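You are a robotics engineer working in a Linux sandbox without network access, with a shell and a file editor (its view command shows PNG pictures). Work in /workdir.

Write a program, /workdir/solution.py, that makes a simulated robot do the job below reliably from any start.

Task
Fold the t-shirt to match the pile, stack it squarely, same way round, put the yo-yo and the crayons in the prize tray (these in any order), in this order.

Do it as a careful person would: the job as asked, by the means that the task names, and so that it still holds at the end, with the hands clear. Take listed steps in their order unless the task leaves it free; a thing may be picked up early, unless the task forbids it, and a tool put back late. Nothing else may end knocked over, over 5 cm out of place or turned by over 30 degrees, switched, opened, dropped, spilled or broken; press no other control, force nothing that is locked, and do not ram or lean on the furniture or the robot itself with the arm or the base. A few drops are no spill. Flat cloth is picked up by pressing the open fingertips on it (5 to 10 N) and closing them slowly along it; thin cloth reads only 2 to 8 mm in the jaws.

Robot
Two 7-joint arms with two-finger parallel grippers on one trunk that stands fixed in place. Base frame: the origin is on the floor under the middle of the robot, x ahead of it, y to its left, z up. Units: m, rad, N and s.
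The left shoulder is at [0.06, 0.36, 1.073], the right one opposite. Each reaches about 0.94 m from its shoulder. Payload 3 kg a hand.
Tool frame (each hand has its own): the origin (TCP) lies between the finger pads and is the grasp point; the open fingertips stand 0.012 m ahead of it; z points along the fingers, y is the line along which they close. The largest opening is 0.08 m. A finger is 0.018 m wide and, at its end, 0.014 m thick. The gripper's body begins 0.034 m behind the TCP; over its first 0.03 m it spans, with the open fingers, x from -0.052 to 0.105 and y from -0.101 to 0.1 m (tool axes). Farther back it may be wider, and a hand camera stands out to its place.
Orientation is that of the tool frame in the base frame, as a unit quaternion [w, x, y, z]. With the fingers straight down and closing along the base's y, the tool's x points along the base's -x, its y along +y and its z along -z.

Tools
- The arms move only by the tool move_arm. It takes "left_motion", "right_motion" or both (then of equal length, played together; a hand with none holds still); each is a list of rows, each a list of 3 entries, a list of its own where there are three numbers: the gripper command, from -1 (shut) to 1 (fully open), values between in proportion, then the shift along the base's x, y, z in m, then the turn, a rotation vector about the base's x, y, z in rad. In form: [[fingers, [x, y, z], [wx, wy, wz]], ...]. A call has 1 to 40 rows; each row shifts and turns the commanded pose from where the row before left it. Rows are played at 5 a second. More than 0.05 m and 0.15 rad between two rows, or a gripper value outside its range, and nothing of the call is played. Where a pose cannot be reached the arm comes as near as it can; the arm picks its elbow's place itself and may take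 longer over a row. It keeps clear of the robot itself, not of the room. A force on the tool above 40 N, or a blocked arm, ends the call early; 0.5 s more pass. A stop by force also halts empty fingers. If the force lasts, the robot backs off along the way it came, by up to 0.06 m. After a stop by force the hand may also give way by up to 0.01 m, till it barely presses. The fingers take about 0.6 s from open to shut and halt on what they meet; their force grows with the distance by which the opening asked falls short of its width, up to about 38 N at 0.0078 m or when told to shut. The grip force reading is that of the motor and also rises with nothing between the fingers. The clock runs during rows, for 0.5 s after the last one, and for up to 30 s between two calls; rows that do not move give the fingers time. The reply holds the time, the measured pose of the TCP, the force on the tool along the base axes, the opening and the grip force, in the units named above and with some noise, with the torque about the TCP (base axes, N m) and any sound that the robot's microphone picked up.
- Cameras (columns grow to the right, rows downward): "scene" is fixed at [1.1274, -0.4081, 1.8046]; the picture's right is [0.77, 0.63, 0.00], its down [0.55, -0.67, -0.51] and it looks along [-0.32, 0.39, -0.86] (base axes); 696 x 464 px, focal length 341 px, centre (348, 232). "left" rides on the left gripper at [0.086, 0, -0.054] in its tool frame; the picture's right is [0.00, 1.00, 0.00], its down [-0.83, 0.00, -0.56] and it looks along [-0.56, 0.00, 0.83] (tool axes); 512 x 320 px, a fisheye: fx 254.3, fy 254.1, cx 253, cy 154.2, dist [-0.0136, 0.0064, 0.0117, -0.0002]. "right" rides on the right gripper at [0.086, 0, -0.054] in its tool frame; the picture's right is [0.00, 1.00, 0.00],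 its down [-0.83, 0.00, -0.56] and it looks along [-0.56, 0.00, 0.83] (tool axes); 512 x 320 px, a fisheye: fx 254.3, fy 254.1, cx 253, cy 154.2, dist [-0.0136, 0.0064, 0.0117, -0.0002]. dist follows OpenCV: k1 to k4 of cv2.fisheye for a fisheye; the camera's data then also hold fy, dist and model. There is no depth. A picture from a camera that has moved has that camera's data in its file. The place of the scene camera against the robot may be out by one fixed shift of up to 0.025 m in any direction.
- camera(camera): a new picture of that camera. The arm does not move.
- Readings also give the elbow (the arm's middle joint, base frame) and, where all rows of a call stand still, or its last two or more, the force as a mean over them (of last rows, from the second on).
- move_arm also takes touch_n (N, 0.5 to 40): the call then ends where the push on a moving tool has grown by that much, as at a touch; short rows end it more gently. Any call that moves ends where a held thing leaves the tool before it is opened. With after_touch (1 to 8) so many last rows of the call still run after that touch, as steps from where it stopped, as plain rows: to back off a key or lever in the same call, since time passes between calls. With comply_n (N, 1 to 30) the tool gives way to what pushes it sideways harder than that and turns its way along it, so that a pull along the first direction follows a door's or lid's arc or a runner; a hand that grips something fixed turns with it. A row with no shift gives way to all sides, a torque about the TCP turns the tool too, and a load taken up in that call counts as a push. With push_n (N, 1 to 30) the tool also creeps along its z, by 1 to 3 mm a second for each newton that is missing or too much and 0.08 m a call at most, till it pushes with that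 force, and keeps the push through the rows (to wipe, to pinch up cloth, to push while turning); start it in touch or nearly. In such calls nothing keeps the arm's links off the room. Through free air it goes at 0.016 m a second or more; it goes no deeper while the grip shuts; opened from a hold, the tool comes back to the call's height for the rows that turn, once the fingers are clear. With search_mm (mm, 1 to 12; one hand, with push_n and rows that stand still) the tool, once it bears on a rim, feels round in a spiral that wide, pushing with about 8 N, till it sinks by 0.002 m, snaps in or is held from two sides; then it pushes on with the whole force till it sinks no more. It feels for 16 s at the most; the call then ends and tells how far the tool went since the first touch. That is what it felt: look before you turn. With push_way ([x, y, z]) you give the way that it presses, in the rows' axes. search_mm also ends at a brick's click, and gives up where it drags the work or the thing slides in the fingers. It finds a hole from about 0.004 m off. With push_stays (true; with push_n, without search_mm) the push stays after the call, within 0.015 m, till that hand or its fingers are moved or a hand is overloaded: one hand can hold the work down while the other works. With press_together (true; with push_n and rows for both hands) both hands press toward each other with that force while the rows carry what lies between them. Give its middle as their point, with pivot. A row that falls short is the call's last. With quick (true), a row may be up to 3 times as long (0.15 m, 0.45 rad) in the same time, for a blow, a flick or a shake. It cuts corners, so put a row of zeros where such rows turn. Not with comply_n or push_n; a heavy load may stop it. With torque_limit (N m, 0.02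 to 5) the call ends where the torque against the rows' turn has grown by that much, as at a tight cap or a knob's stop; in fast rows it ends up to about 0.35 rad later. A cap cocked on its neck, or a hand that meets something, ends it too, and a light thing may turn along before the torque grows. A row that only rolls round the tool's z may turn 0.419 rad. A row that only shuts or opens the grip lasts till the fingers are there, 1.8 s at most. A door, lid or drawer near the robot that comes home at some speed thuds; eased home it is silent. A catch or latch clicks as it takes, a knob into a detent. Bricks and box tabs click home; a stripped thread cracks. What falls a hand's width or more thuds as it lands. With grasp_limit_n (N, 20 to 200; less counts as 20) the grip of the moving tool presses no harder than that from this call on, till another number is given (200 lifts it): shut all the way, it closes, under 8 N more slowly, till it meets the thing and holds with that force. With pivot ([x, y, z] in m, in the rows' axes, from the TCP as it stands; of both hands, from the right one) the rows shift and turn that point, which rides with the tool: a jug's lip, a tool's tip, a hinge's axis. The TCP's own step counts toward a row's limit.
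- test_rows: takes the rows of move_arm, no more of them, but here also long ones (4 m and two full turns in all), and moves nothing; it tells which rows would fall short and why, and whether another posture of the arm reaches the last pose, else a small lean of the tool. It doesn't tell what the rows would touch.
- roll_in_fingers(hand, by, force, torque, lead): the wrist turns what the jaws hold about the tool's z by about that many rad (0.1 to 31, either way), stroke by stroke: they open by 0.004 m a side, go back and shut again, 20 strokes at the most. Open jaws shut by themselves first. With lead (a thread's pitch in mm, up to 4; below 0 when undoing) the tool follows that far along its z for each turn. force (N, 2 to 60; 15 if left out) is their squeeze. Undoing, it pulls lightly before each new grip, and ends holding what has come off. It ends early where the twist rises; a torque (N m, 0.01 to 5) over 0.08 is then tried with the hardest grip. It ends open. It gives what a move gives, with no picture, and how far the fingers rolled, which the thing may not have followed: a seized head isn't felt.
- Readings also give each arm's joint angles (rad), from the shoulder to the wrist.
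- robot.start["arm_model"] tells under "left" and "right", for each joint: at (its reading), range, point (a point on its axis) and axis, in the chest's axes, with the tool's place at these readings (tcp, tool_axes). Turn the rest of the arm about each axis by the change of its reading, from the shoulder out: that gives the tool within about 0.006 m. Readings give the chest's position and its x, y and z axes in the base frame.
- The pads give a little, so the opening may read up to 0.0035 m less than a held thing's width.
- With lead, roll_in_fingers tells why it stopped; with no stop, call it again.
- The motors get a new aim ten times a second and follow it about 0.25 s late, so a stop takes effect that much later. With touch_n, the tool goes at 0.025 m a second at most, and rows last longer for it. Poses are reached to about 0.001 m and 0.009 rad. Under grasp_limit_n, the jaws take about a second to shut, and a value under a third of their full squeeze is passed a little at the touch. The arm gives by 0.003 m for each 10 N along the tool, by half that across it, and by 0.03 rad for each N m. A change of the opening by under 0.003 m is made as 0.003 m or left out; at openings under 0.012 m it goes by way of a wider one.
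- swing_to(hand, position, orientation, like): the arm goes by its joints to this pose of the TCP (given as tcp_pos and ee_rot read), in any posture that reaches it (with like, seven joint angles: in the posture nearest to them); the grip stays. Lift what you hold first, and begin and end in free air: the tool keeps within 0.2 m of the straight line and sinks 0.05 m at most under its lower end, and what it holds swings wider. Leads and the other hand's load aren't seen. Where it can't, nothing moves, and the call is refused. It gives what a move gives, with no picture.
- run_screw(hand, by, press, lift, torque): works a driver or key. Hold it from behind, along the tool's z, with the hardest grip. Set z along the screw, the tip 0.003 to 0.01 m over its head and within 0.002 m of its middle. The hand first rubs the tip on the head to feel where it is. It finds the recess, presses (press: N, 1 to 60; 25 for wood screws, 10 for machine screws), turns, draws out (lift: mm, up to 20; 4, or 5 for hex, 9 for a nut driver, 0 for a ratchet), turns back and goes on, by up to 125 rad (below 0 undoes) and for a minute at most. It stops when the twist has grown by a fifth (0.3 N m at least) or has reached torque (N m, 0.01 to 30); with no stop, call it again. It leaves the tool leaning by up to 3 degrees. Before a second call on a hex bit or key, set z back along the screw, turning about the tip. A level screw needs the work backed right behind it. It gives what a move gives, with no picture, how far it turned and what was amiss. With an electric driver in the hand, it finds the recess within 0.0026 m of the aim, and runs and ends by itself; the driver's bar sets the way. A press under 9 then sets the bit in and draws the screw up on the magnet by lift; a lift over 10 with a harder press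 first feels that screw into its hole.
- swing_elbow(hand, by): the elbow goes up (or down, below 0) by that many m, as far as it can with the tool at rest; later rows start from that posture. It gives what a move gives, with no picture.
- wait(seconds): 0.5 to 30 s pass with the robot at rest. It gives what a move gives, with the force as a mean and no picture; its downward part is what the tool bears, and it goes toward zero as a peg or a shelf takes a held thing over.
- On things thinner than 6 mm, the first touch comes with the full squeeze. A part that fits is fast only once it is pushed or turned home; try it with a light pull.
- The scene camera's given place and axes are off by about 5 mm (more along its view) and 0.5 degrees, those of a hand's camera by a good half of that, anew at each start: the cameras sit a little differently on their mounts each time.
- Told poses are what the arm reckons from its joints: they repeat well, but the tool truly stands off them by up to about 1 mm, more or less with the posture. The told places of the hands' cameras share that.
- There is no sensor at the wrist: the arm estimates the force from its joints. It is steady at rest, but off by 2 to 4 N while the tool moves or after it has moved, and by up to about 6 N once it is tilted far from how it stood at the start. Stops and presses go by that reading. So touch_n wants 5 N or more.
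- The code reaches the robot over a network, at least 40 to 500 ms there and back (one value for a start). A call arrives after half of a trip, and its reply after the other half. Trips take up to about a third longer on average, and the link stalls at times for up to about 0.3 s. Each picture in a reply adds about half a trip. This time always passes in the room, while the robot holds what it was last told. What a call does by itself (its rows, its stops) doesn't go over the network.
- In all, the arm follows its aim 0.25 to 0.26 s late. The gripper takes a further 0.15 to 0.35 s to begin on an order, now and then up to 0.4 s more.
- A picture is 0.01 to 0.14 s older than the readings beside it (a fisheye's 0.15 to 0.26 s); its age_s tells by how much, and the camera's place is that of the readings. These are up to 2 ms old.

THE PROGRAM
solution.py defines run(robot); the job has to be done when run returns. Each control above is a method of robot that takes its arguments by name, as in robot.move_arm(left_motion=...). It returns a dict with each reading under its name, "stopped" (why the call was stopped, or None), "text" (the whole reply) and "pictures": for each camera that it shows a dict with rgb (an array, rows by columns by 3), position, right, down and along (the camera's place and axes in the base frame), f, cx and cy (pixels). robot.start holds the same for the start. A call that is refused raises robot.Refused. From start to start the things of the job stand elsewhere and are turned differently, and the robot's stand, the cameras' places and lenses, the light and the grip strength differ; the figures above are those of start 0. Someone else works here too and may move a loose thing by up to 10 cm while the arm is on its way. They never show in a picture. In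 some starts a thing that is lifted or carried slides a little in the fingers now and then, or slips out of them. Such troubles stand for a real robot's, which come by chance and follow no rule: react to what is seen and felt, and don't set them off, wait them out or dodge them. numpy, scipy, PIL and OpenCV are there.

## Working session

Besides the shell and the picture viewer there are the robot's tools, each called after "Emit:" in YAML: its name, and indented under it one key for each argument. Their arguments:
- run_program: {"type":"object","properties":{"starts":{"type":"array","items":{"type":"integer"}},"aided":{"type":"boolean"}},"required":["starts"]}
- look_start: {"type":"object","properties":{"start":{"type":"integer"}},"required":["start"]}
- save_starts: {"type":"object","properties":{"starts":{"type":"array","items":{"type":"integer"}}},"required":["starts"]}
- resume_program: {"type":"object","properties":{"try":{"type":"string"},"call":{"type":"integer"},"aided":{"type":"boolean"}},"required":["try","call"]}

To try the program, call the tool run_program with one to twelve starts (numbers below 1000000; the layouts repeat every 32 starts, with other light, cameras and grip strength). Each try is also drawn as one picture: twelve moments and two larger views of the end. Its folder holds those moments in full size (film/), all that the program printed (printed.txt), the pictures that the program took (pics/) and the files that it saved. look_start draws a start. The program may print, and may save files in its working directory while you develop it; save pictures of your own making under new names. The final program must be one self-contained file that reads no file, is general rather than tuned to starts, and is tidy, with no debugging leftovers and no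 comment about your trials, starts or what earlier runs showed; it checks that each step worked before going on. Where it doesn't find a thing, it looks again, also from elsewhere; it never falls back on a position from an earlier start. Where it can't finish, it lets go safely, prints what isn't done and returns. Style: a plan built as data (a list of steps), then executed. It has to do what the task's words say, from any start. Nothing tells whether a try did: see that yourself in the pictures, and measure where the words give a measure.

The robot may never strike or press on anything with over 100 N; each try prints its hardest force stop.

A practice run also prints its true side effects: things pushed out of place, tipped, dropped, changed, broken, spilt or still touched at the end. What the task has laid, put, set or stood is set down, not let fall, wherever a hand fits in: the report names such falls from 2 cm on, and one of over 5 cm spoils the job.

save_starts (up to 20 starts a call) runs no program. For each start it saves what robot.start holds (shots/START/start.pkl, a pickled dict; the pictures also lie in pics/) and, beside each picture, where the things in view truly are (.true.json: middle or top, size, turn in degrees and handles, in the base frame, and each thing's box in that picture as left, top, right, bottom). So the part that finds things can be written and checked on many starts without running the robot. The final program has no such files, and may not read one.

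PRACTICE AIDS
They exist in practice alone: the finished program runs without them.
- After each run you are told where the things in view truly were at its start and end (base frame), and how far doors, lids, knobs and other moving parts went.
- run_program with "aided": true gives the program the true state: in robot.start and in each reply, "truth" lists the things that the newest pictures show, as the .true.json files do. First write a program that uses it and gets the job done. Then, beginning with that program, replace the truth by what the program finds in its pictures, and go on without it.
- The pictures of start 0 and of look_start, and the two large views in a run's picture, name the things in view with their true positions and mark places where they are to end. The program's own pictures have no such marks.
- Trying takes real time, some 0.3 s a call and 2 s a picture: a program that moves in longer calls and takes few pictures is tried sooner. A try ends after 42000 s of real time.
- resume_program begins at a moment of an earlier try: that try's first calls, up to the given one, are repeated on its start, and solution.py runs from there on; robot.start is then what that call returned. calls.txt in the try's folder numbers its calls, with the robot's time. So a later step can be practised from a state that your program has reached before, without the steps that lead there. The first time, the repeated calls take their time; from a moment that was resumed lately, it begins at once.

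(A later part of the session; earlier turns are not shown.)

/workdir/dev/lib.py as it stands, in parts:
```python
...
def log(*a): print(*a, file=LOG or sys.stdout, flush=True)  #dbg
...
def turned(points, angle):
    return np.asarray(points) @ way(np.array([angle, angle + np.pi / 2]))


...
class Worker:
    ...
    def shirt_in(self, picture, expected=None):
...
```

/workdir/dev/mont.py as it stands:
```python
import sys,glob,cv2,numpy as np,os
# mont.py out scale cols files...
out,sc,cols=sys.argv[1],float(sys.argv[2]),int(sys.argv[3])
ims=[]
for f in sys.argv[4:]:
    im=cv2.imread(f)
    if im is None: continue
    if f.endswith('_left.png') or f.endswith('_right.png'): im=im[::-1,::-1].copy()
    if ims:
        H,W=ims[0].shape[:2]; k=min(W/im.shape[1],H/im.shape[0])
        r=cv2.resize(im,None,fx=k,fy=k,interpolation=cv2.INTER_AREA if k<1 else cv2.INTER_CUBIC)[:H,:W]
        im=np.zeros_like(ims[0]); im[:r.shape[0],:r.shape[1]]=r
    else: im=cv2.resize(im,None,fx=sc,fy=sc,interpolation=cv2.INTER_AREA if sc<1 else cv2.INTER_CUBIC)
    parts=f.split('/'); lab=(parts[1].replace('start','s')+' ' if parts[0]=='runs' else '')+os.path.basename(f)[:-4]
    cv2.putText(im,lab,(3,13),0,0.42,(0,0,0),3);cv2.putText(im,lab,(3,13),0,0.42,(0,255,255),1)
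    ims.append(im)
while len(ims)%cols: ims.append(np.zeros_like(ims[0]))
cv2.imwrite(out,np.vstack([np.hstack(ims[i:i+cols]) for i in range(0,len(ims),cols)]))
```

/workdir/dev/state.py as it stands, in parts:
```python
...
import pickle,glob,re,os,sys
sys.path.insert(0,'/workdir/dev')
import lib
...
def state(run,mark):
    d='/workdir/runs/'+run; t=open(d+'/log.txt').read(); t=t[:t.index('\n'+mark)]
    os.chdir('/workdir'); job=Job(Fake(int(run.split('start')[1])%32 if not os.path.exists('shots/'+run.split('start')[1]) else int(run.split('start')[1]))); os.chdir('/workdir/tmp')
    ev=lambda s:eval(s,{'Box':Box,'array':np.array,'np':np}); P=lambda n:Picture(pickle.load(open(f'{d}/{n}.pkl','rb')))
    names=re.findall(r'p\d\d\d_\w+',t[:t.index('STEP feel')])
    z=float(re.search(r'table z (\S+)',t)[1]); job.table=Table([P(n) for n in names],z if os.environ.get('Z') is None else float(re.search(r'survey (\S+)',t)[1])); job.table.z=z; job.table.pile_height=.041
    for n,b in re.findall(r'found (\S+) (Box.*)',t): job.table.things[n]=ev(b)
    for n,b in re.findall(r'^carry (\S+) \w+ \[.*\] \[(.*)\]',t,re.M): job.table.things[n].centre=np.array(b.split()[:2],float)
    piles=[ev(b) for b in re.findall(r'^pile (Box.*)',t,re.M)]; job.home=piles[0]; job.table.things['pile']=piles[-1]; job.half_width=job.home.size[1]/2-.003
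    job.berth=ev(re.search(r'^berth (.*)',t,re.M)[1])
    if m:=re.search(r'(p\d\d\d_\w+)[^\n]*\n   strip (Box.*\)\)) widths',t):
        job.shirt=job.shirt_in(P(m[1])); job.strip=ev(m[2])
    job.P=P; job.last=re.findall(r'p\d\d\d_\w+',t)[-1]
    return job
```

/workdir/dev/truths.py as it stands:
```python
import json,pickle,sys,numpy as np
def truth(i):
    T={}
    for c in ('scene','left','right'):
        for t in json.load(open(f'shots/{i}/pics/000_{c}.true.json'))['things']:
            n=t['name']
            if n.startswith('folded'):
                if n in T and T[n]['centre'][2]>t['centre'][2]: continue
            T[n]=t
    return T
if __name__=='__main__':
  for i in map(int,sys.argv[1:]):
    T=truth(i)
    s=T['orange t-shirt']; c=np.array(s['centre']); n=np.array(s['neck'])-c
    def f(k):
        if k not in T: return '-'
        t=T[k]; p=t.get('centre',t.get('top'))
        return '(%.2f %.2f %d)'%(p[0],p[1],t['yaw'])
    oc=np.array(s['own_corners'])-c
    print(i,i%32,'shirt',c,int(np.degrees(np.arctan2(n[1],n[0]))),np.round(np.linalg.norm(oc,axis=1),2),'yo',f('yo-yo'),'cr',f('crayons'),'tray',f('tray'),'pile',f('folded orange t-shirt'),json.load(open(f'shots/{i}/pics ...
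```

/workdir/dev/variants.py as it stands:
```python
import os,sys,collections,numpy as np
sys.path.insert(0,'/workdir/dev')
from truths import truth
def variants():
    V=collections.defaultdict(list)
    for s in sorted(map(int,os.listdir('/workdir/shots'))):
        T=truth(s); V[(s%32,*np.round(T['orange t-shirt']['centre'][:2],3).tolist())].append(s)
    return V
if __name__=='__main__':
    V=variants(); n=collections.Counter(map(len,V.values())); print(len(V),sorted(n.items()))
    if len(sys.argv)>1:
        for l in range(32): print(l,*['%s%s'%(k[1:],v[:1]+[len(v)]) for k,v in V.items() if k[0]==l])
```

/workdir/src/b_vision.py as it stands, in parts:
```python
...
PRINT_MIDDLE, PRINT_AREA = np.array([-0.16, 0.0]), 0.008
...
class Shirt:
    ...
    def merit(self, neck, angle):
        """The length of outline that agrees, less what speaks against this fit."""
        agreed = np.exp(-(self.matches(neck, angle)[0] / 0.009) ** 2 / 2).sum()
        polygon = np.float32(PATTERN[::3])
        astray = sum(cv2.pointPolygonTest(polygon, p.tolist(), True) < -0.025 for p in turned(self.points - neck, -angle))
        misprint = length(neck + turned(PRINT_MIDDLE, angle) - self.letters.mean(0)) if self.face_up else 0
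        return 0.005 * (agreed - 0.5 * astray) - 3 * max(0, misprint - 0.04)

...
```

Emit:
save_starts:
  starts: [1076,1077,1078,1079,1080,1081,1082,1083,1084,1085,1086,1087,1088,1089,1090,1091,1092,1093,1094,1095]

```text
shots/1076: start.pkl, pics/000_scene.true.json, pics/000_right.true.json, pics/000_left.true.json
shots/1077: start.pkl, pics/000_scene.true.json, pics/000_right.true.json, pics/000_left.true.json
shots/1078: start.pkl, pics/000_scene.true.json, pics/000_right.true.json, pics/000_left.true.json
shots/1079: start.pkl, pics/000_scene.true.json, pics/000_right.true.json, pics/000_left.true.json
shots/1080: start.pkl, pics/000_scene.true.json, pics/000_right.true.json, pics/000_left.true.json
shots/1081: start.pkl, pics/000_scene.true.json, pics/000_right.true.json, pics/000_left.true.json
shots/1082: start.pkl, pics/000_scene.true.json, pics/000_right.true.json, pics/000_left.true.json
shots/1083: start.pkl, pics/000_scene.true.json, pics/000_right.true.json, pics/000_left.true.json
shots/1084: start.pkl, pics/000_scene.true.json, pics/000_right.true.json, pics/000_left.true.json
shots/1085: start.pkl, pics/000_scene.true.json, pics/000_right.true.json, pics/000_left.true.json
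shots/1086: start.pkl, pics/000_scene.true.json, pics/000_right.true.json, pics/000_left.true.json
shots/1087: start.pkl, pics/000_scene.true.json, pics/000_right.true.json, pics/000_left.true.json
shots/1088: start.pkl, pics/000_scene.true.json, pics/000_right.true.json, pics/000_left.true.json
shots/1089: start.pkl, pics/000_scene.true.json, pics/000_right.true.json, pics/000_left.true.json
shots/1090: start.pkl, pics/000_scene.true.json, pics/000_right.true.json, pics/000_left.true.json
shots/1091: start.pkl, pics/000_scene.true.json, pics/000_right.true.json, pics/000_left.true.json
shots/1092: start.pkl, pics/000_scene.true.json, pics/000_right.true.json, pics/000_left.true.json
shots/1093: start.pkl, pics/000_scene.true.json, pics/000_right.true.json, pics/000_left.true.json
shots/1094: start.pkl, pics/000_scene.true.json, pics/000_right.true.json, pics/000_left.true.json
shots/1095: start.pkl, pics/000_scene.true.json, pics/000_right.true.json, pics/000_left.true.json
```

Emit:
save_starts:
  starts: [1096,1097,1098,1099,1100,1101,1102,1103,1104,1105,1106,1107,1108,1109,1110,1111,1112,1113,1114,1115]

```text
shots/1096: start.pkl, pics/000_scene.true.json, pics/000_right.true.json, pics/000_left.true.json
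shots/1097: start.pkl, pics/000_scene.true.json, pics/000_right.true.json, pics/000_left.true.json
shots/1098: start.pkl, pics/000_scene.true.json, pics/000_right.true.json, pics/000_left.true.json
shots/1099: start.pkl, pics/000_scene.true.json, pics/000_right.true.json, pics/000_left.true.json
shots/1100: start.pkl, pics/000_scene.true.json, pics/000_right.true.json, pics/000_left.true.json
shots/1101: start.pkl, pics/000_scene.true.json, pics/000_right.true.json, pics/000_left.true.json
shots/1102: start.pkl, pics/000_scene.true.json, pics/000_right.true.json, pics/000_left.true.json
shots/1103: start.pkl, pics/000_scene.true.json, pics/000_right.true.json, pics/000_left.true.json
shots/1104: start.pkl, pics/000_scene.true.json, pics/000_right.true.json, pics/000_left.true.json
shots/1105: start.pkl, pics/000_scene.true.json, pics/000_right.true.json, pics/000_left.true.json
shots/1106: start.pkl, pics/000_scene.true.json, pics/000_right.true.json, pics/000_left.true.json
shots/1107: start.pkl, pics/000_scene.true.json, pics/000_right.true.json, pics/000_left.true.json
shots/1108: start.pkl, pics/000_scene.true.json, pics/000_right.true.json, pics/000_left.true.json
shots/1109: start.pkl, pics/000_scene.true.json, pics/000_right.true.json, pics/000_left.true.json
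shots/1110: start.pkl, pics/000_scene.true.json, pics/000_right.true.json, pics/000_left.true.json
shots/1111: start.pkl, pics/000_scene.true.json, pics/000_right.true.json, pics/000_left.true.json
shots/1112: start.pkl, pics/000_scene.true.json, pics/000_right.true.json, pics/000_left.true.json
shots/1113: start.pkl, pics/000_scene.true.json, pics/000_right.true.json, pics/000_left.true.json
shots/1114: start.pkl, pics/000_scene.true.json, pics/000_right.true.json, pics/000_left.true.json
shots/1115: start.pkl, pics/000_scene.true.json, pics/000_right.true.json, pics/000_left.true.json
```

Emit:
save_starts:
  starts: [1116,1117,1118,1119,1120,1121,1122,1123,1124,1125,1126,1127,1128,1129,1130,1131,1132,1133,1134,1135]

```text
shots/1116: start.pkl, pics/000_scene.true.json, pics/000_right.true.json, pics/000_left.true.json
shots/1117: start.pkl, pics/000_scene.true.json, pics/000_right.true.json, pics/000_left.true.json
shots/1118: start.pkl, pics/000_scene.true.json, pics/000_right.true.json, pics/000_left.true.json
shots/1119: start.pkl, pics/000_scene.true.json, pics/000_right.true.json, pics/000_left.true.json
shots/1120: start.pkl, pics/000_scene.true.json, pics/000_right.true.json, pics/000_left.true.json
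shots/1121: start.pkl, pics/000_scene.true.json, pics/000_right.true.json, pics/000_left.true.json
shots/1122: start.pkl, pics/000_scene.true.json, pics/000_right.true.json, pics/000_left.true.json
shots/1123: start.pkl, pics/000_scene.true.json, pics/000_right.true.json, pics/000_left.true.json
shots/1124: start.pkl, pics/000_scene.true.json, pics/000_right.true.json, pics/000_left.true.json
shots/1125: start.pkl, pics/000_scene.true.json, pics/000_right.true.json, pics/000_left.true.json
shots/1126: start.pkl, pics/000_scene.true.json, pics/000_right.true.json, pics/000_left.true.json
shots/1127: start.pkl, pics/000_scene.true.json, pics/000_right.true.json, pics/000_left.true.json
shots/1128: start.pkl, pics/000_scene.true.json, pics/000_right.true.json, pics/000_left.true.json
shots/1129: start.pkl, pics/000_scene.true.json, pics/000_right.true.json, pics/000_left.true.json
shots/1130: start.pkl, pics/000_scene.true.json, pics/000_right.true.json, pics/000_left.true.json
shots/1131: start.pkl, pics/000_scene.true.json, pics/000_right.true.json, pics/000_left.true.json
shots/1132: start.pkl, pics/000_scene.true.json, pics/000_right.true.json, pics/000_left.true.json
shots/1133: start.pkl, pics/000_scene.true.json, pics/000_right.true.json, pics/000_left.true.json
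shots/1134: start.pkl, pics/000_scene.true.json, pics/000_right.true.json, pics/000_left.true.json
shots/1135: start.pkl, pics/000_scene.true.json, pics/000_right.true.json, pics/000_left.true.json
```

Emit:
save_starts:
  starts: [1136,1137,1138,1139,1140,1141,1142,1143,1144,1145,1146,1147,1148,1149,1150,1151,1152,1153,1154,1155]

```text
shots/1136: start.pkl, pics/000_scene.true.json, pics/000_right.true.json, pics/000_left.true.json
shots/1137: start.pkl, pics/000_scene.true.json, pics/000_right.true.json, pics/000_left.true.json
shots/1138: start.pkl, pics/000_scene.true.json, pics/000_right.true.json, pics/000_left.true.json
shots/1139: start.pkl, pics/000_scene.true.json, pics/000_right.true.json, pics/000_left.true.json
shots/1140: start.pkl, pics/000_scene.true.json, pics/000_right.true.json, pics/000_left.true.json
shots/1141: start.pkl, pics/000_scene.true.json, pics/000_right.true.json, pics/000_left.true.json
shots/1142: start.pkl, pics/000_scene.true.json, pics/000_right.true.json, pics/000_left.true.json
shots/1143: start.pkl, pics/000_scene.true.json, pics/000_right.true.json, pics/000_left.true.json
shots/1144: start.pkl, pics/000_scene.true.json, pics/000_right.true.json, pics/000_left.true.json
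shots/1145: start.pkl, pics/000_scene.true.json, pics/000_right.true.json, pics/000_left.true.json
shots/1146: start.pkl, pics/000_scene.true.json, pics/000_right.true.json, pics/000_left.true.json
shots/1147: start.pkl, pics/000_scene.true.json, pics/000_right.true.json, pics/000_left.true.json
shots/1148: start.pkl, pics/000_scene.true.json, pics/000_right.true.json, pics/000_left.true.json
shots/1149: start.pkl, pics/000_scene.true.json, pics/000_right.true.json, pics/000_left.true.json
shots/1150: start.pkl, pics/000_scene.true.json, pics/000_right.true.json, pics/000_left.true.json
shots/1151: start.pkl, pics/000_scene.true.json, pics/000_right.true.json, pics/000_left.true.json
shots/1152: start.pkl, pics/000_scene.true.json, pics/000_right.true.json, pics/000_left.true.json
shots/1153: start.pkl, pics/000_scene.true.json, pics/000_right.true.json, pics/000_left.true.json
shots/1154: start.pkl, pics/000_scene.true.json, pics/000_right.true.json, pics/000_left.true.json
shots/1155: start.pkl, pics/000_scene.true.json, pics/000_right.true.json, pics/000_left.true.json
```

```bash
cd /workdir && python3 dev/variants.py 1 | cut -c1-220; sed -n 100,272p runs/033_start219/log.txt | grep -vE "travel|pinch|let_go|p0[0-9][0-9]_|push_pile" | cut -c1-250 | head -90
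```

```text
124 [(1, 41), (2, 29), (3, 16), (4, 18), (5, 7), (6, 5), (7, 2), (8, 4), (11, 2)]
0 (0.716, 0.252)[0, 2] (0.416, 0.249)[32, 1] (0.468, 0.099)[64, 4] (0.412, 0.549)[320, 1] (0.519, 0.05)[1024, 1] (0.716, 0.253)[1056, 2]
1 (0.424, -0.016)[1, 2] (0.505, 0.53)[33, 2] (0.198, 0.791)[97, 5] (0.197, 0.791)[225, 2] (0.57, -0.074)[1057, 1]
2 (0.472, -0.061)[2, 3] (0.627, -0.03)[34, 4] (0.504, -0.216)[226, 2] (0.583, 0.026)[1058, 1] (0.496, 0.137)[1090, 1] (0.484, 0.038)[1122, 1]
3 (0.458, 0.085)[3, 11]
4 (0.477, 0.407)[4, 5] (0.478, 0.407)[68, 2] (0.522, 0.256)[356, 1] (0.577, 0.404)[1092, 1] (0.471, 0.207)[1124, 1]
5 (0.754, -0.092)[5, 4] (0.551, 0.06)[37, 3] (0.642, 0.524)[69, 3] (0.507, 0.004)[229, 1] (0.474, 0.303)[1061, 1] (0.786, 0.59)[1093, 1]
6 (0.687, 0.275)[6, 4] (0.544, 0.343)[38, 4] (0.532, 0.243)[70, 1] (0.6, 0.386)[1062, 1]
7 (0.464, 0.617)[7, 3] (0.461, 0.417)[39, 4] (0.564, 0.616)[359, 1] (0.558, 0.216)[1031, 1] (0.414, 0.668)[1095, 1]
8 (0.491, 0.104)[8, 1] (0.549, -0.145)[40, 1] (0.5, -0.196)[72, 5] (0.639, 0.158)[104, 3] (0.542, 0.055)[1064, 1]
9 (0.452, 0.266)[9, 4] (0.536, -0.039)[41, 2] (0.541, 0.061)[1001, 2] (0.544, 0.111)[1033, 3]
10 (0.454, 0.37)[10, 4] (0.551, 0.571)[42, 2] (0.705, 0.323)[202, 2] (0.651, 0.572)[330, 1] (0.653, 0.472)[1002, 3]
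11 (0.526, 0.204)[11, 4] (0.493, 0.049)[75, 5] (0.426, 0.192)[1067, 2]
12 (0.453, 0.114)[12, 2] (0.607, 0.15)[44, 4] (0.562, 0.204)[76, 5] (0.463, 0.214)[1068, 1]
13 (0.556, 0.213)[13, 3] (0.556, 0.214)[45, 1] (0.509, 0.267)[77, 8]
14 (0.583, 0.274)[14, 3] (0.463, 0.636)[46, 1] (0.583, 0.275)[78, 4] (0.521, 0.129)[334, 1] (0.538, 0.328)[366, 2]
15 (0.573, 0.316)[15, 2] (0.48, 0.113)[47, 6] (0.525, 0.265)[367, 2] (0.625, 0.268)[1103, 1]
16 (0.412, -0.084)[16, 6] (0.529, 0.376)[80, 1] (0.71, 0.516)[208, 2] (0.427, -0.283)[1008, 3]
17 (0.52, 0.259)[17, 4] (0.559, 0.106)[49, 4] (0.527, 0.359)[369, 2] (0.619, 0.252)[1073, 1]
18 (0.472, 0.361)[18, 6] (0.437, 0.207)[50, 3] (0.482, 0.262)[370, 2]
19 (0.467, 0.15)[19, 11]
20 (0.414, 0.112)[20, 4] (0.563, 0.263)[52, 5] (0.464, 0.163)[308, 1] (0.564, 0.163)[1140, 1]
21 (0.581, 0.139)[21, 8] (0.541, 0.291)[53, 2] (0.481, 0.145)[373, 1]
22 (0.499, 0.168)[22, 3] (0.448, 0.119)[86, 6] (0.551, 0.317)[1078, 2]
23 (0.447, 0.537)[23, 3] (0.647, 0.638)[55, 2] (0.598, 0.187)[87, 4] (0.598, 0.188)[375, 1] (0.448, 0.437)[1015, 1]
24 (0.435, 0.237)[24, 8] (0.59, 0.145)[88, 3]
25 (0.476, 0.149)[25, 7] (0.471, 0.299)[57, 3] (0.474, 0.199)[1145, 1]
26 (0.43, 0.127)[26, 4] (0.473, -0.025)[58, 1] (0.588, 0.27)[346, 1] (0.53, 0.122)[1018, 1] (0.483, 0.175)[1050, 2] (0.488, 0.275)[1146, 1]
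27 (0.512, 0.136)[27, 2] (0.424, 0.026)[59, 4] (0.401, 0.224)[315, 4] (0.489, 0.335)[1083, 1]
28 (0.524, 0.35)[28, 7] (0.52, 0.25)[316, 3]
29 (0.465, 0.383)[29, 5] (0.465, 0.384)[61, 1] (0.517, 0.234)[317, 2] (0.565, 0.384)[1021, 2]
30 (0.459, 0.268)[30, 8] (0.444, 0.019)[1054, 2]
31 (0.547, 0.121)[31, 2] (0.447, 0.111)[63, 6] (0.428, 0.31)[319, 2]
 61 lift_and_l t=158.8 r=460 r [0.423 0.234 1.324 0.117 0.164 0.259] F[0.8, 0.1, -0.2] w3.5 q[-1.4 -0.7  1.8  1.   0.8  1.6  0.6]  
 63 lift_and_l t=164.7 r=548 r [ 0.489 -0.339  0.792  0.118 -0.004  0.002] F[-0.8, 0.6, 0.0] w3.5 q[-2.1 -0.5  2.3  2.5  0.9  0.4 -0.7]  
spread 0.48080589309763044 0.00941622330425767 [ 0.625 -0.06 ] 0.4152761178841919
   path cost [(np.float64(0.19), 0.12, 0.07)]
 66 test [array([-1.026,  0.   ,  0.   ]), array([0.118, 0.   , 0.   ])] every row is in reach
 70 lift_and_l t=182.1 r=792 l [ 0.159 -0.008  1.146 -0.863 -0.004  0.006] F[-0.3, 0.5, -0.2] w4.7 q[ 0.7 -0.6  0.5  2.4  0.3  1.3  0.2] r [ 0.349 -0.44   1.147  0.279 -0.002 -0.   ] F[1.0, 0.1, 0.4] w3.5 q[-0.9 -0.9  0.4  2.6  0.3  1.5 -0.9]  
 71 pull_taut  t=185.8 r=837 l [ 0.146  0.023  1.146 -0.865 -0.003  0.003] F[1.1, -1.9, -0.4] w4.7 q[ 0.7 -0.8  0.5  2.5  0.3  1.4  0.2] r [ 0.363 -0.471  1.147  0.277 -0.002  0.002] F[-0.9, 2.8, -0.4] w3.5 q[-0.9 -0.8  0.4  2.5  0.3  1.4 -0.9]  
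   taut [np.float64(0.0339), np.float64(0.0343)]
 73 lift_and_l t=190.5 r=898 l [ 0.518  0.184  0.77  -0.858  0.001 -0.003] F[0.7, -1.0, -0.5] w4.7 q[ 0.3  0.5  0.1  2.4 -0.1  0.3 -0.4] r [ 0.733 -0.304  0.769  0.283 -0.002 -0.002] F[0.4, 1.7, 1.2] w3.5 q[-0.4  1.   0.6  1.6 -0.7  0.8  0.2]  
 77 untwist right 199.7 [-0.3  0.4  1.   1.2 -0.1  2.   0.6] [0.4 0.3 0.  1.2 0.1 2.  0.4] [ 0.     0.    -0.     0.002  0.    -0.004] None
   flat? True 0.10613326237080889 0.09302325581395349 1.0 [np.float64(0.975609756097561), np.float64(1.0)]
plan_lay ('right', 'left') 0.07527942687163906 [ 0.49 -0.33] -1.4555202089107047 [-0.993 -0.115]
DO plan_flat
   path cost [(np.float64(0.17), 0.08, 0.09)]
 79 test [array([1.129, 0.   , 0.   ]), array([-2.013,  0.   ,  0.   ])] every row is in reach
 83 lift_and_l t=216.8 r=1044 r [ 0.781 -0.251  1.133  1.69   0.011  0.001] F[0.7, 0.4, 0.3] w3.1 q[ 0.2  0.6 -0.1  1.   0.1  1.5 -1.6] l [ 0.734  0.155  1.176 -1.455  0.002 -0.004] F[-1.0, 0.7, -0.5] w3.5 q[ 0.4  0.5 -0.1  1.1  0.   1.6 -1.2]  
 84 pull_taut  t=219.8 r=1092 l [ 0.73   0.176  1.175 -1.455  0.002 -0.004] F[0.0, -2.4, -0.6] w3.5 q[ 0.3  0.5 -0.1  1.1  0.   1.5 -1.2] r [ 0.784 -0.272  1.132  1.69   0.011  0.003] F[1.3, 1.8, -0.6] w3.1 q[ 0.2  0.6 -0.1  1.   0.1  1.5 -1.6] stopp
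   taut [np.float64(0.0207), np.float64(0.0206)]
 86 lift_and_l t=224.8 r=1193 r [ 0.395 -0.313  0.77   1.692 -0.001 -0.004] F[-0.5, 1.6, 0.6] w3.1 q[ 0.2  0.3 -0.   2.9  0.1  0.  -1.6] l [ 0.299  0.123  0.77  -1.453 -0.006  0.005] F[0.3, -2.1, 0.3] w3.5 q[ 0.7  0.2  0.   2.9 -0.2  0.  -0.5]  
   flat? True 0.08790536433624965 1.0 0.9767441860465116 [np.float64(1.0), np.float64(0.0)]
STEP fold its sides under
fold_under 1 True 0.0 [-0.046  0.113 -0.439  0.093]
   path cost [(np.float64(0.09), 0.02, 0.07)]
 91 test [array([-1.472,  0.   ,  0.   ]), array([1.669, 0.   , 0.   ])] every row is in reach
 95 fold_under t=246.9 r=1377 l [ 0.314  0.103  0.923 -1.469 -0.006  0.005] F[-0.1, 0.4, -1.2] w3.1 q[ 0.6 -0.3  0.2  2.8  0.1  0.6 -0.7] r [ 0.361 -0.309  0.923  1.674 -0.159 -0.03 ] F[1.4, 0.5, -0.7] w3.1 q[ 0.1 -0.4  0.1  2.9  0.   0.8 -1.5]  
 97 fold_under t=250.2 r=1453 l [ 0.521  0.116  0.77  -1.472 -0.001 -0.001] F[-1.0, -0.1, 0.6] w3.1 q[ 0.4  0.5  0.   2.3 -0.   0.3 -1. ] r [ 0.565 -0.282  0.769  1.667 -0.004 -0.007] F[1.1, 0.1, 0.5] w3.1 q[ 0.1  0.5  0.   2.3 -0.1  0.3 -1.5]  
   excess -0.051579086966163326
fold_under -1 False 0.0 [-0.036 -0.109 -0.447 -0.104]
   path cost [(np.float64(0.1), 0.02, 0.07)]
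102 test [array([-1.501,  0.   ,  0.   ]), array([1.641, 0.   , 0.   ])] every row is in reach
106 fold_under t=270.5 r=1602 l [ 0.511  0.128  0.86  -1.506  0.003  0.006] F[-0.2, -0.4, -0.3] w3.5 q[ 0.4  0.2  0.1  2.4 -0.   0.5 -1. ] r [ 0.535 -0.303  0.861  1.636  0.    -0.003] F[0.3, 1.3, 0.7] w3.1 q[ 0.3  0.2 -0.2  2.5  0.1  0.5 -1.6]  
108 fold_under t=273.0 r=1640 l [ 0.367  0.11   0.77  -1.504 -0.004 -0.004] F[1.0, 0.5, -1.1] w3.5 q[ 0.6  0.3  0.1  2.7 -0.1  0.1 -0.7] r [ 0.39  -0.306  0.77   1.644 -0.004 -0.004] F[2.7, -0.6, 0.5] w3.1 q[ 0.3  0.2 -0.   2.9  0.2  0.  -1.6]  
STEP see that they are even
   strip Box(centre=array([ 0.457, -0.095]), size=array([0.477, 0.194]), angle=np.float64(-1.4934455724333922)) widths [np.float64(0.17), np.float64(0.163), np.float64(0.161), np.float64(0.178), np.float64(0.193)] print [ 0.257 -0.002] 0.073 0.094
trouble the sides are not folded evenly
STEP lay the shirt flat
plan_lay ('right', 'left') 0.07084300551128246 [ 0.595 -0.3  ] -1.1555202089107048 [0.915 0.403]
plan_lay ('right', 'left') 0.07227853503256208 [ 0.49 -0.33] -1.4555202089107047 [-0.993 -0.115]
DO plan_flat (again)
   path cost [(np.float64(0.2), 0.11, 0.08)]
113 test [array([1.648, 0.   , 0.   ]), array([-1.493,  0.   ,  0.   ])] every row is in reach
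117 lift_and_l t=298.5 r=1785 r [ 0.302 -0.379  1.131  1.837  0.001 -0.006] F[-0.2, 0.8, 0.5] w4.3 q[ 0.1 -1.1 -0.2  2.7 -0.1  1.5 -1.8] l [ 0.143 -0.018  1.174 -1.305  0.     0.007] F[0.1, -0.1, -1.4] w3.5 q[ 0.7 -0.6  0.5  2.3  0.3  1.4 -0.2]  
118 pull_taut  t=301.5 r=1811 l [ 0.135  0.002  1.173 -1.303  0.002  0.006] F[1.0, -3.4, -0.4] w3.5 q[ 0.8 -0.7  0.5  2.4  0.3  1.4 -0.2] r [ 0.31  -0.397  1.131  1.837  0.    -0.003] F[-0.8, 4.4, 0.3] w4.3 q[ 0.1 -1.  -0.2  2.7 -0.2  1.5 -1.8] stopp
   taut [np.float64(0.0219), np.float64(0.02)]
120 lift_and_l t=306.5 r=1866 r [ 0.669 -0.236  0.769  1.837  0.001 -0.006] F[0.3, 3.0, 0.9] w4.3 q[ 0.3  0.7 -0.1  1.9  0.1  0.5 -1.7] l [ 0.535  0.173  0.77  -1.304 -0.001 -0.004] F[0.2, -1.9, 0.0] w3.5 q[ 0.3  0.5  0.   2.3 -0.1  0.3 -0.9]  
   flat? True 0.19004841741760214 0.9767441860465116 1.0 [np.float64(0.0), np.float64(1.0)]
STEP fold its sides under
fold_under -1 True 0.0014817479068350015 [-0.039 -0.103 -0.449 -0.093]
   path cost [(np.float64(0.12), 0.02, 0.1)]
125 test [array([-1.229,  0.   ,  0.   ]), array([1.913, 0.   , 0.   ])] every row is in reach
129 fold_under t=332.4 r=2069 l [ 0.571  0.183  0.924 -1.23  -0.003 -0.   ] F[0.3, -0.6, -2.6] w3.5 q[ 0.2  0.2  0.2  2.2 -0.   0.7 -0.9] r [ 0.709 -0.224  0.923  1.919 -0.003 -0.005] F[0.5, 0.9, -0.2] w3.1 q[ 0.5  0.5 -0.3  1.7  0.2  0.9 -1.8]  
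131 fold_under t=335.7 r=2143 l [ 0.379  0.107  0.769 -1.23  -0.003 -0.   ] F[0.0, 0.4, -0.6] w3.5 q[ 0.5  0.3  0.1  2.7 -0.3  0.2 -0.4] r [ 0.514 -0.288  0.77   1.909 -0.006 -0.001] F[0.1, -0.1, 1.3] w3.1 q[ 0.4  0.4 -0.2  2.5  0.3  0.3 -2. ]  
   excess 0.06270508191912472
fold_under 1 False 0.03 [-0.052  0.044 -0.454  0.006]
   path cost [(np.float64(1.39), 0.4, 0.99)]
136 test [array([-0.934,  0.   ,  0.   ]), array([1.098, 0.182, 0.356])] every row is in reach
140 fold_under t=355.6 r=2314 l [ 0.473  0.159  0.861 -0.934 -0.005 -0.002] F[1.1, -4.1, -1.2] w3.5 q[ 0.3  0.1  0.2  2.5 -0.   0.5 -0.4] r [ 0.592 -0.245  0.858  1.102  0.174  0.36 ] F[0.1, 3.6, -0.2] w4.7 q[ 0.2  0.3  0.   2.3  0.9  0.4 -1.7]  
142 fold_under t=358.2 r=2368 l [ 0.619  0.191  0.769 -0.932 -0.006  0.001] F[-1.5, -1.5, 0.3] w3.5 q[ 0.2  0.6  0.1  2.1 -0.1  0.5 -0.6] r [ 0.731 -0.203  0.77   1.096  0.182  0.347] F[-0.4, 1.3, 2.1] w4.7 q[ 0.3  0.8 -0.   1.7  0.8  0.5 -1.6]  
STEP see that they are even
   strip Box(centre=array([ 0.601, -0.043]), size=array([0.483, 0.221]), angle=np.float64(-1.261594225349446)) widths [np.float64(0.198), np.float64(0.185), np.float64(0.201), np.float64(0.203), np.float64(0.206)] print [0.259 0.001] 0.089 0.108
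STEP slide the pile to where both hands reach it
   path cost [(np.float64(4.03), 0.6, 0.16)]
149 test [array([-2.832,  0.667,  0.213]), array([0.309, 0.   , 0.   ])] left hand would fall short: row 5, 6, 7, 8, 14 (row 5: the arm would meet the other arm; short by 0.025 m and 0.105 rad; another posture of the arm reaches the last pose)
150 test [array([-2.832,  0.667,  0.213]), array([0.309, 0.381, 0.122])] left hand would fall short: row 6, 7, 8 (row 6: the arm would meet the other arm; short by 0.108 m and 0.419 rad; another posture of the arm reaches the last pose)|right 
151 test [array([-2.832,  0.667,  0.213]), array([-0.061,  0.   ,  0.   ])] left hand would fall short: row 5, 6, 7, 8, 13, 14 (row 5: the arm would meet the other arm; short by 0.023 m and 0.087 rad; another posture of the arm reaches the last p
152 test [array([-3.202,  0.699, -0.043]), array([0.309, 0.   , 0.   ])] left hand would fall short: row 6, 7, 11 (row 6: the arm would meet the other arm; short by 0.112 m and 0.506 rad; another posture of the arm reaches the last pose)|right
153 test [array([-2.832,  0.667,  0.213]), array([0.679, 0.   , 0.   ])] left hand would fall short: row 5, 6, 7, 8, 14 (row 5: the arm would meet the other arm; short by 0.022 m and 0.087 rad; another posture of the arm reaches the last pose)
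154 test [array([-3.202,  0.699, -0.043]), array([0.309, 0.381, 0.122])] left hand would fall short: row 6, 7, 11, 15, 16, 17 (row 6: the arm would meet the other arm; short by 0.023 m and 0.105 rad; another posture of the arm reaches the last
155 test [array([-3.202,  0.699, -0.043]), array([-0.431, -0.636,  0.292])] left hand would fall short: row 6, 7 (row 6: the arm would meet the other arm; short by 0.022 m and 0.105 rad; another posture of the arm reaches the last pose)|right han
156 test [array([-2.832,  0.667,  0.213]), array([-0.061,  0.399, -0.024])] left hand would fall short: row 5, 6, 7, 8, 12 (row 5: the arm would meet the other arm; short by 0.023 m and 0.087 rad; another posture of the arm reaches the last pose)
157 test [array([-2.832,  0.667,  0.213]), array([-0.431, -0.636,  0.292])] every row is in reach
berth Box(centre=array([ 0.445, -0.414]), size=array([0.228, 0.206]), angle=np.float64(0.3989049675836888)) [-0.  0.] [np.float64(0.35), np.float64(0.39), np.float64(0.42), np.float64(0.45), np.float64(0.49), np.float64(0.52), np.float64(0.48), np.fl
158 test [array([1.625, 0.   , 0.   ])] every row is in reach
push right [ 0.531 -0.724  0.763  1.625 -0.     0.   ] [ 0.503 -0.511  0.763  1.925 -0.     0.   ]
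164 untwist right 400.4 [ 0.5 -0.1 -0.6  2.1 -0.1  1.5 -0.1] [-0.1 -0.1 -0.   2.1 -0.   1.5 -0.1] [0. 0. 0. 0. 0. 0.] None
pile Box(centre=array([ 0.447, -0.408]), size=array([0.229, 0.205]), angle=np.float64(0.41593296510176625))
   path cost [(np.float64(4.03), 0.61, 0.16)]
168 test [array([-2.833,  0.667,  0.212]), array([0.308, 0.   , 0.   ])] left hand would fall short: row 5, 6, 7, 8, 13, 14 (row 5: the arm would meet the other arm; short by 0.009 m and 0.035 rad; another posture of the arm reaches the last p
169 test [array([-2.833,  0.667,  0.212]), array([0.308, 0.381, 0.121])] left hand would fall short: row 6, 7, 8 (row 6: the arm would meet the other arm; short by 0.091 m and 0.349 rad; another posture of the arm reaches the last pose)|right 
170 test [array([-2.833,  0.667,  0.212]), array([-0.062,  0.   ,  0.   ])] left hand would fall short: row 5, 6, 7, 8, 13, 14, 15 (row 5: the arm would meet the other arm; short by 0.012 m and 0.052 rad; another posture of the arm reaches the la
171 test [array([-3.203,  0.699, -0.043]), array([0.308, 0.   , 0.   ])] left hand would fall short: row 6, 10, 11 (row 6: the arm would meet the other arm; short by 0.072 m and 0.314 rad; another posture of the arm reaches the last pose)|righ
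172 test [array([-2.833,  0.667,  0.212]), array([0.678, 0.   , 0.   ])] left hand would fall short: row 5, 6, 7, 8, 13, 14 (row 5: the arm would meet the other arm; short by 0.008 m and 0.035 rad; another posture of the arm reaches the last p
173 test [array([-3.203,  0.699, -0.043]), array([0.308, 0.381, 0.121])] left hand would fall short: row 6, 7 (row 6: the arm would meet the other arm; short by 0.03 m and 0.14 rad; another posture of the arm reaches the last pose)
174 test [array([-3.203,  0.699, -0.043]), array([-0.432, -0.636,  0.293])] left hand would fall short: row 6, 7 (row 6: the arm would meet the other arm; short by 0.026 m and 0.122 rad; another posture of the arm reaches the last pose)|right han
175 test [array([-2.833,  0.667,  0.212]), array([-0.062,  0.399, -0.025])] left hand would fall short: row 6, 7, 8 (row 6: the arm would meet the other arm; short by 0.123 m and 0.471 rad; another posture of the arm reaches the last pose)|right 
176 test [array([-2.833,  0.667,  0.212]), array([0.678, 0.311, 0.251])] left hand would fall short: row 6, 7, 8 (row 6: the arm would meet the other arm; short by 0.065 m and 0.262 rad; another posture of the arm reaches the last pose)|right 
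177 test [array([-2.833,  0.667,  0.212]), array([-0.432, -0.636,  0.293])] left hand would fall short: row 6 (row 6: the arm would meet the other arm; short by 0.081 m and 0.314 rad; another posture of the arm reaches the last pose)|right hand w
178 test [array([-3.203,  0.699, -0.043]), array([0.678, 0.311, 0.251])] left hand would fall short: row 6, 7, 11 (row 6: the arm would meet the other arm; short by 0.005 m and 0.017 rad; another posture of the arm reaches the last pose)
179 test [array([-3.203,  0.699, -0.043]), array([-0.062, -0.699,  0.043])] left hand would fall short: row 6 (row 6: the arm would meet the other arm; short by 0.012 m and 0.052 rad; another posture of the arm reaches the last pose)
180 test [array([-2.833,  0.667,  0.212]), array([-0.062, -0.699,  0.043])] left hand would fall short: row 6 (row 6: the arm would meet the other arm; short by 0.111 m and 0.436 rad; another posture of the arm reaches the last pose)|right hand w
```

```bash
cd /workdir && ls runs/033_start219/o*.png | tr '\n' ' ' | sed 's/runs.033_start219.//g'; grep -nE "p0[0-9]+_|flat\?|excess|strip Box" runs/033_start219/log.txt | cut -c1-40 | tr '\n' ';' | cut -c1-1500
```

```text
o005.png o006.png o007.png o009.png o010.png o011.png o013.png o014.png o015.png o017.png o018.png o019.png o021.png o023.png o025.png o027.png o029.png o031.png o033.png o035.png o036.png o037.png o038.png o039.png o040.png o041.png o042.png o043.png o044.png o045.png o046.png o047.png 3:  2 p001_left;4:  3 p002_right;6:  5 p003_right;8:  7 p004_right;20: 15 p005_right;25: 17 p006_left;29: 19 p007_right;35: 22 p008_right;45: 29 p009_left;49: 31 p010_right;52: 33 p011_right;58: 36 p012_right;63: 38 p013_left;67: 40 p014_right;70: 42 p015_right;76: 45 p016_right;84: 52 p017_left;88: 54 p018_left;93: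 56 p019_left;94:   flat? False 0.2080000122757338 0.0;104: 65 p021_left;119: 78 p023_right;120:   flat? True 0.10613326237080889 0.;135: 90 p025_right;136:   flat? True 0.08790536433624965 1.;149:101 p027_right;150:   excess -0.051579086966163326;163:112 p029_right;164:   strip Box(centre=array([ 0.457, -;182:124 p031_right;183:   flat? True 0.19004841741760214 0.;196:135 p033_right;197:   excess 0.06270508191912472;210:146 p035_right;212:148 p036_right;213:   strip Box(centre=array([ 0.601, -;234:165 p037_right;237:167 p038_right;271:199 p039_right;285:209 p040_right;288:211 p041_right;322:243 p042_right;336:253 p043_right;339:255 p044_right;383:292 p045_right;394:299 p046_right;403:305 p047_right;
```

```bash
cd /workdir && d=runs/033_start219; python3 dev/mont.py tmp/m.png 1.3 4 $d/o023.png $d/o025.png $d/o027.png $d/o029.png $d/o031.png $d/o033.png $d/o036.png $d/o038.png
```

```text
(no output)
```

View /workdir/tmp/m.png

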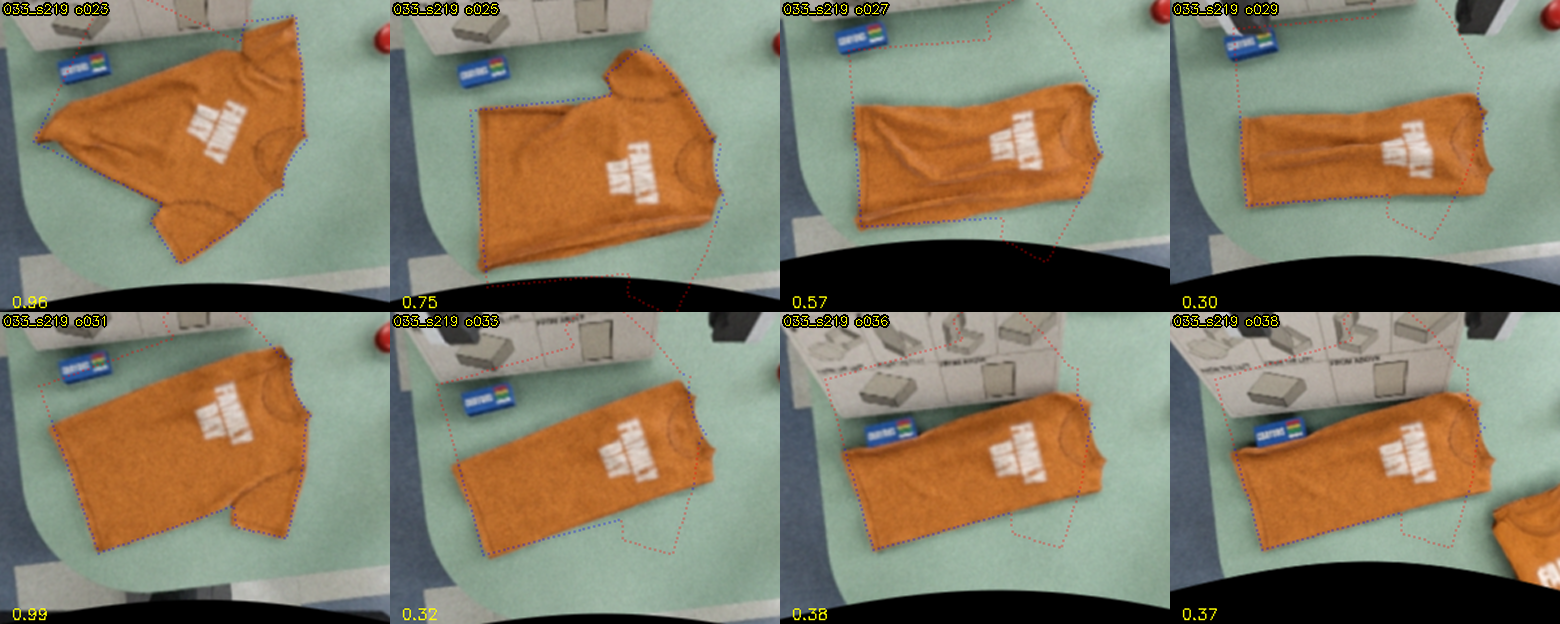

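```bash
cd /workdir && cat > tmp/t2.py <<'EOF'
import sys,glob,re,pickle
sys.path.insert(0,'/workdir/dev')
from state import *
lib.log=lambda *a:0; lib.draw=lambda *a,**k:0
for d in sorted(glob.glob('/workdir/runs/03[13]_*')):
    t=open(d+'/log.txt').read()
    if '   excess' not in t: continue
    try: job=state(d.split('/')[-1],'   excess')
    except Exception as e: print(d,e); continue
    for m in re.finditer(r'^   excess (\S+)',t,re.M):
        b=t[:m.start()]; n1=re.findall(r'p\d\d\d_\w+',b)[-1]; n0=re.findall(r'p\d\d\d_\w+',b[:b.rindex('STEP fold its')])[-1]
        s0=job.shirt_in(job.P(n0)); s1=job.shirt_in(job.P(n1),(s0.neck,s0.angle))
        g=s1.letters.mean(0)-turned(PRINT_MIDDLE,s0.angle); s2=job.shirt_in(job.P(n1),(g,s0.angle))
        L=lambda p,s=s0:turned(p-s.neck,-s.angle)
        print(d[-12:],'print0',L(s0.letters.mean(0)),'old',L(s1.neck),'new-old',L(s2.neck,s1),'%.3f'%(s2.angle-s1.angle),'print',L(s2.letters.mean(0),s2),'merit %.2f %.2f'%(s1.merit(s1.neck,s1.angle),s2.merit(s2.neck,s2.angle)))
EOF
OMP_NUM_THREADS=1 python3 tmp/t2.py
```

```text
031_start212 print0 [-0.163  0.001] old [-0.004  0.018] new-old [-0.  0.] 0.000 print [-0.152 -0.01 ] merit 0.74 0.74
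031_start213 print0 [-0.154  0.005] old [-0.006  0.029] new-old [-0.     0.004] 0.008 print [-0.145 -0.016] merit 0.56 0.56
031_start214 print0 [-0.158  0.001] old [-0.003  0.024] new-old [-0.  0.] 0.001 print [-0.15  -0.015] merit 0.61 0.61
031_start215 print0 [-0.155  0.002] old [-0.007  0.037] new-old [-0.001  0.003] 0.007 print [-0.145 -0.022] merit 0.58 0.58
031_start216 print0 [-0.157  0.007] old [-0.004  0.022] new-old [0.    0.001] 0.002 print [-0.15  -0.009] merit 0.62 0.62
031_start217 print0 [-0.158  0.004] old [-0.003  0.024] new-old [0. 0.] -0.000 print [-0.147 -0.013] merit 0.69 0.69
031_start218 print0 [-0.159  0.002] old [-0.003  0.018] new-old [-0.  0.] 0.000 print [-0.15  -0.006] merit 0.69 0.69
031_start219 print0 [-0.16   0.006] old [-0.005  0.029] new-old [-0.  0.] 0.000 print [-0.149 -0.015] merit 0.66 0.66
031_start220 print0 [-0.156  0.004] old [-0.003  0.028] new-old [0.    0.003] 0.002 print [-0.146 -0.02 ] merit 0.55 0.53
031_start221 print0 [-0.16   0.003] old [-0.003  0.02 ] new-old [-0.  0.] 0.000 print [-0.151 -0.011] merit 0.72 0.72
031_start222 print0 [-0.161  0.008] old [-0.005  0.019] new-old [-0.  0.] 0.000 print [-0.15  -0.004] merit 0.68 0.68
031_start223 print0 [-0.157  0.006] old [-0.004  0.032] new-old [-0.001  0.007] 0.015 print [-0.149 -0.023] merit 0.55 0.55
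033_start219 print0 [-0.166  0.017] old [0.001 0.038] new-old [0.    0.001] 0.002 print [-0.156 -0.031] merit 0.57 0.58
033_start219 print0 [-0.151 -0.004] old [-0.002  0.03 ] new-old [-0.    -0.035] 0.140 print [-0.147  0.001] merit 0.32 0.37
033_start224 print0 [-0.156  0.   ] old [-0.007  0.022] new-old [0. 0.] 0.000 print [-0.143 -0.013] merit 0.58 0.58
033_start227 print0 [-0.153  0.008] old [-0.002  0.029] new-old [0.    0.001] 0.002 print [-0.142 -0.011] merit 0.61 0.60
033_start228 print0 [-0.162 -0.001] old [-0.011  0.021] new-old [-0.  0.] 0.000 print [-0.149 -0.014] merit 0.72 0.72
033_start229 print0 [-0.154  0.006] old [-0.006  0.03 ] new-old [-0.     0.001] 0.002 print [-0.142 -0.012] merit 0.60 0.60
033_start230 print0 [-0.16   0.005] old [-0.004  0.028] new-old [-0.  0.] 0.001 print [-0.149 -0.012] merit 0.63 0.63
033_start231 print0 [-0.154  0.007] old [-0.011  0.03 ] new-old [0.    0.001] 0.003 print [-0.148 -0.004] merit 0.61 0.61
033_start232 print0 [-0.158  0.   ] old [-0.003  0.037] new-old [-0.     0.002] 0.005 print [-0.148 -0.026] merit 0.59 0.59
033_start233 print0 [-0.158  0.004] old [-0.002  0.024] new-old [-0.  0.] 0.000 print [-0.15  -0.009] merit 0.68 0.68
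033_start360 print0 [-0.157  0.011] old [-0.004  0.029] new-old [-0.  0.] 0.000 print [-0.147 -0.012] merit 0.67 0.67
```

```bash
cd /workdir && for s in 87 96; do grep -vE "^ *[0-9]+ " tmp/f_start$s/log.txt | grep -A14 "STEP slide the pile to" | cut -c1-220 | head -16; echo; done; OMP_NUM_THREADS=1 python3 dev/t_fake.py 226 1008 | cut -c1-200; python3 dev/mont.py tmp/m.png 0.9 2 tmp/f_start{87,96,226,1008}/plot.png
```

```text
STEP slide the pile to where both hands reach it
STEP fold the shirt in half onto the pile
STEP see that it lies neatly
STEP slide the pile back
STEP put the crayons in the tray
STEP put the yo-yo in the tray
STEP see that both toys lie in the tray
STEP take the hands away

STEP slide the pile to where both hands reach it
   path cost [(np.float64(2.6), 0.47, 1.35)]
berth Box(centre=array([ 0.661, -0.187]), size=array([0.236, 0.21 ]), angle=np.float64(0.46191563011160974)) [0.014 0.119] [np.float64(0.6), np.float64(0.55), np.float64(0.55), np.float64(0.59), np.float64(0.63), np.floa
   path cost [(np.float64(0.07), 0.07)]
push right [ 0.711 -0.504  0.755  1.388  0.     0.   ] [ 0.735 -0.277  0.755  1.988 -0.     0.   ]
pile Box(centre=array([ 0.667, -0.189]), size=array([0.235, 0.209]), angle=np.float64(0.44666730881988004))
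   path cost []
trouble the cloth is out of reach
pile Box(centre=array([ 0.667, -0.189]), size=array([0.235, 0.209]), angle=np.float64(0.44652905746979155))
STEP slide the pile to where both hands reach it
   path cost []
   path cost []
   path cost []
   path cost []
   path cost []
   path cost []

226 22s sim349 cr17 yr17 diag flat side strip!edge turned turned!edge toys0 off[0.173 1.048] Trouble: the shirt has lost its shape|Trouble: the shirt is not in sight|Trouble: the shirt is not in sight
1008 23s sim227 cr17 yr17 diag flat!leaf side strip toys0 off[0.199 0.68 ] Trouble: there is no room for the pile where both hands reach|Trouble: there is no room for the pile where both hands reach|T
```

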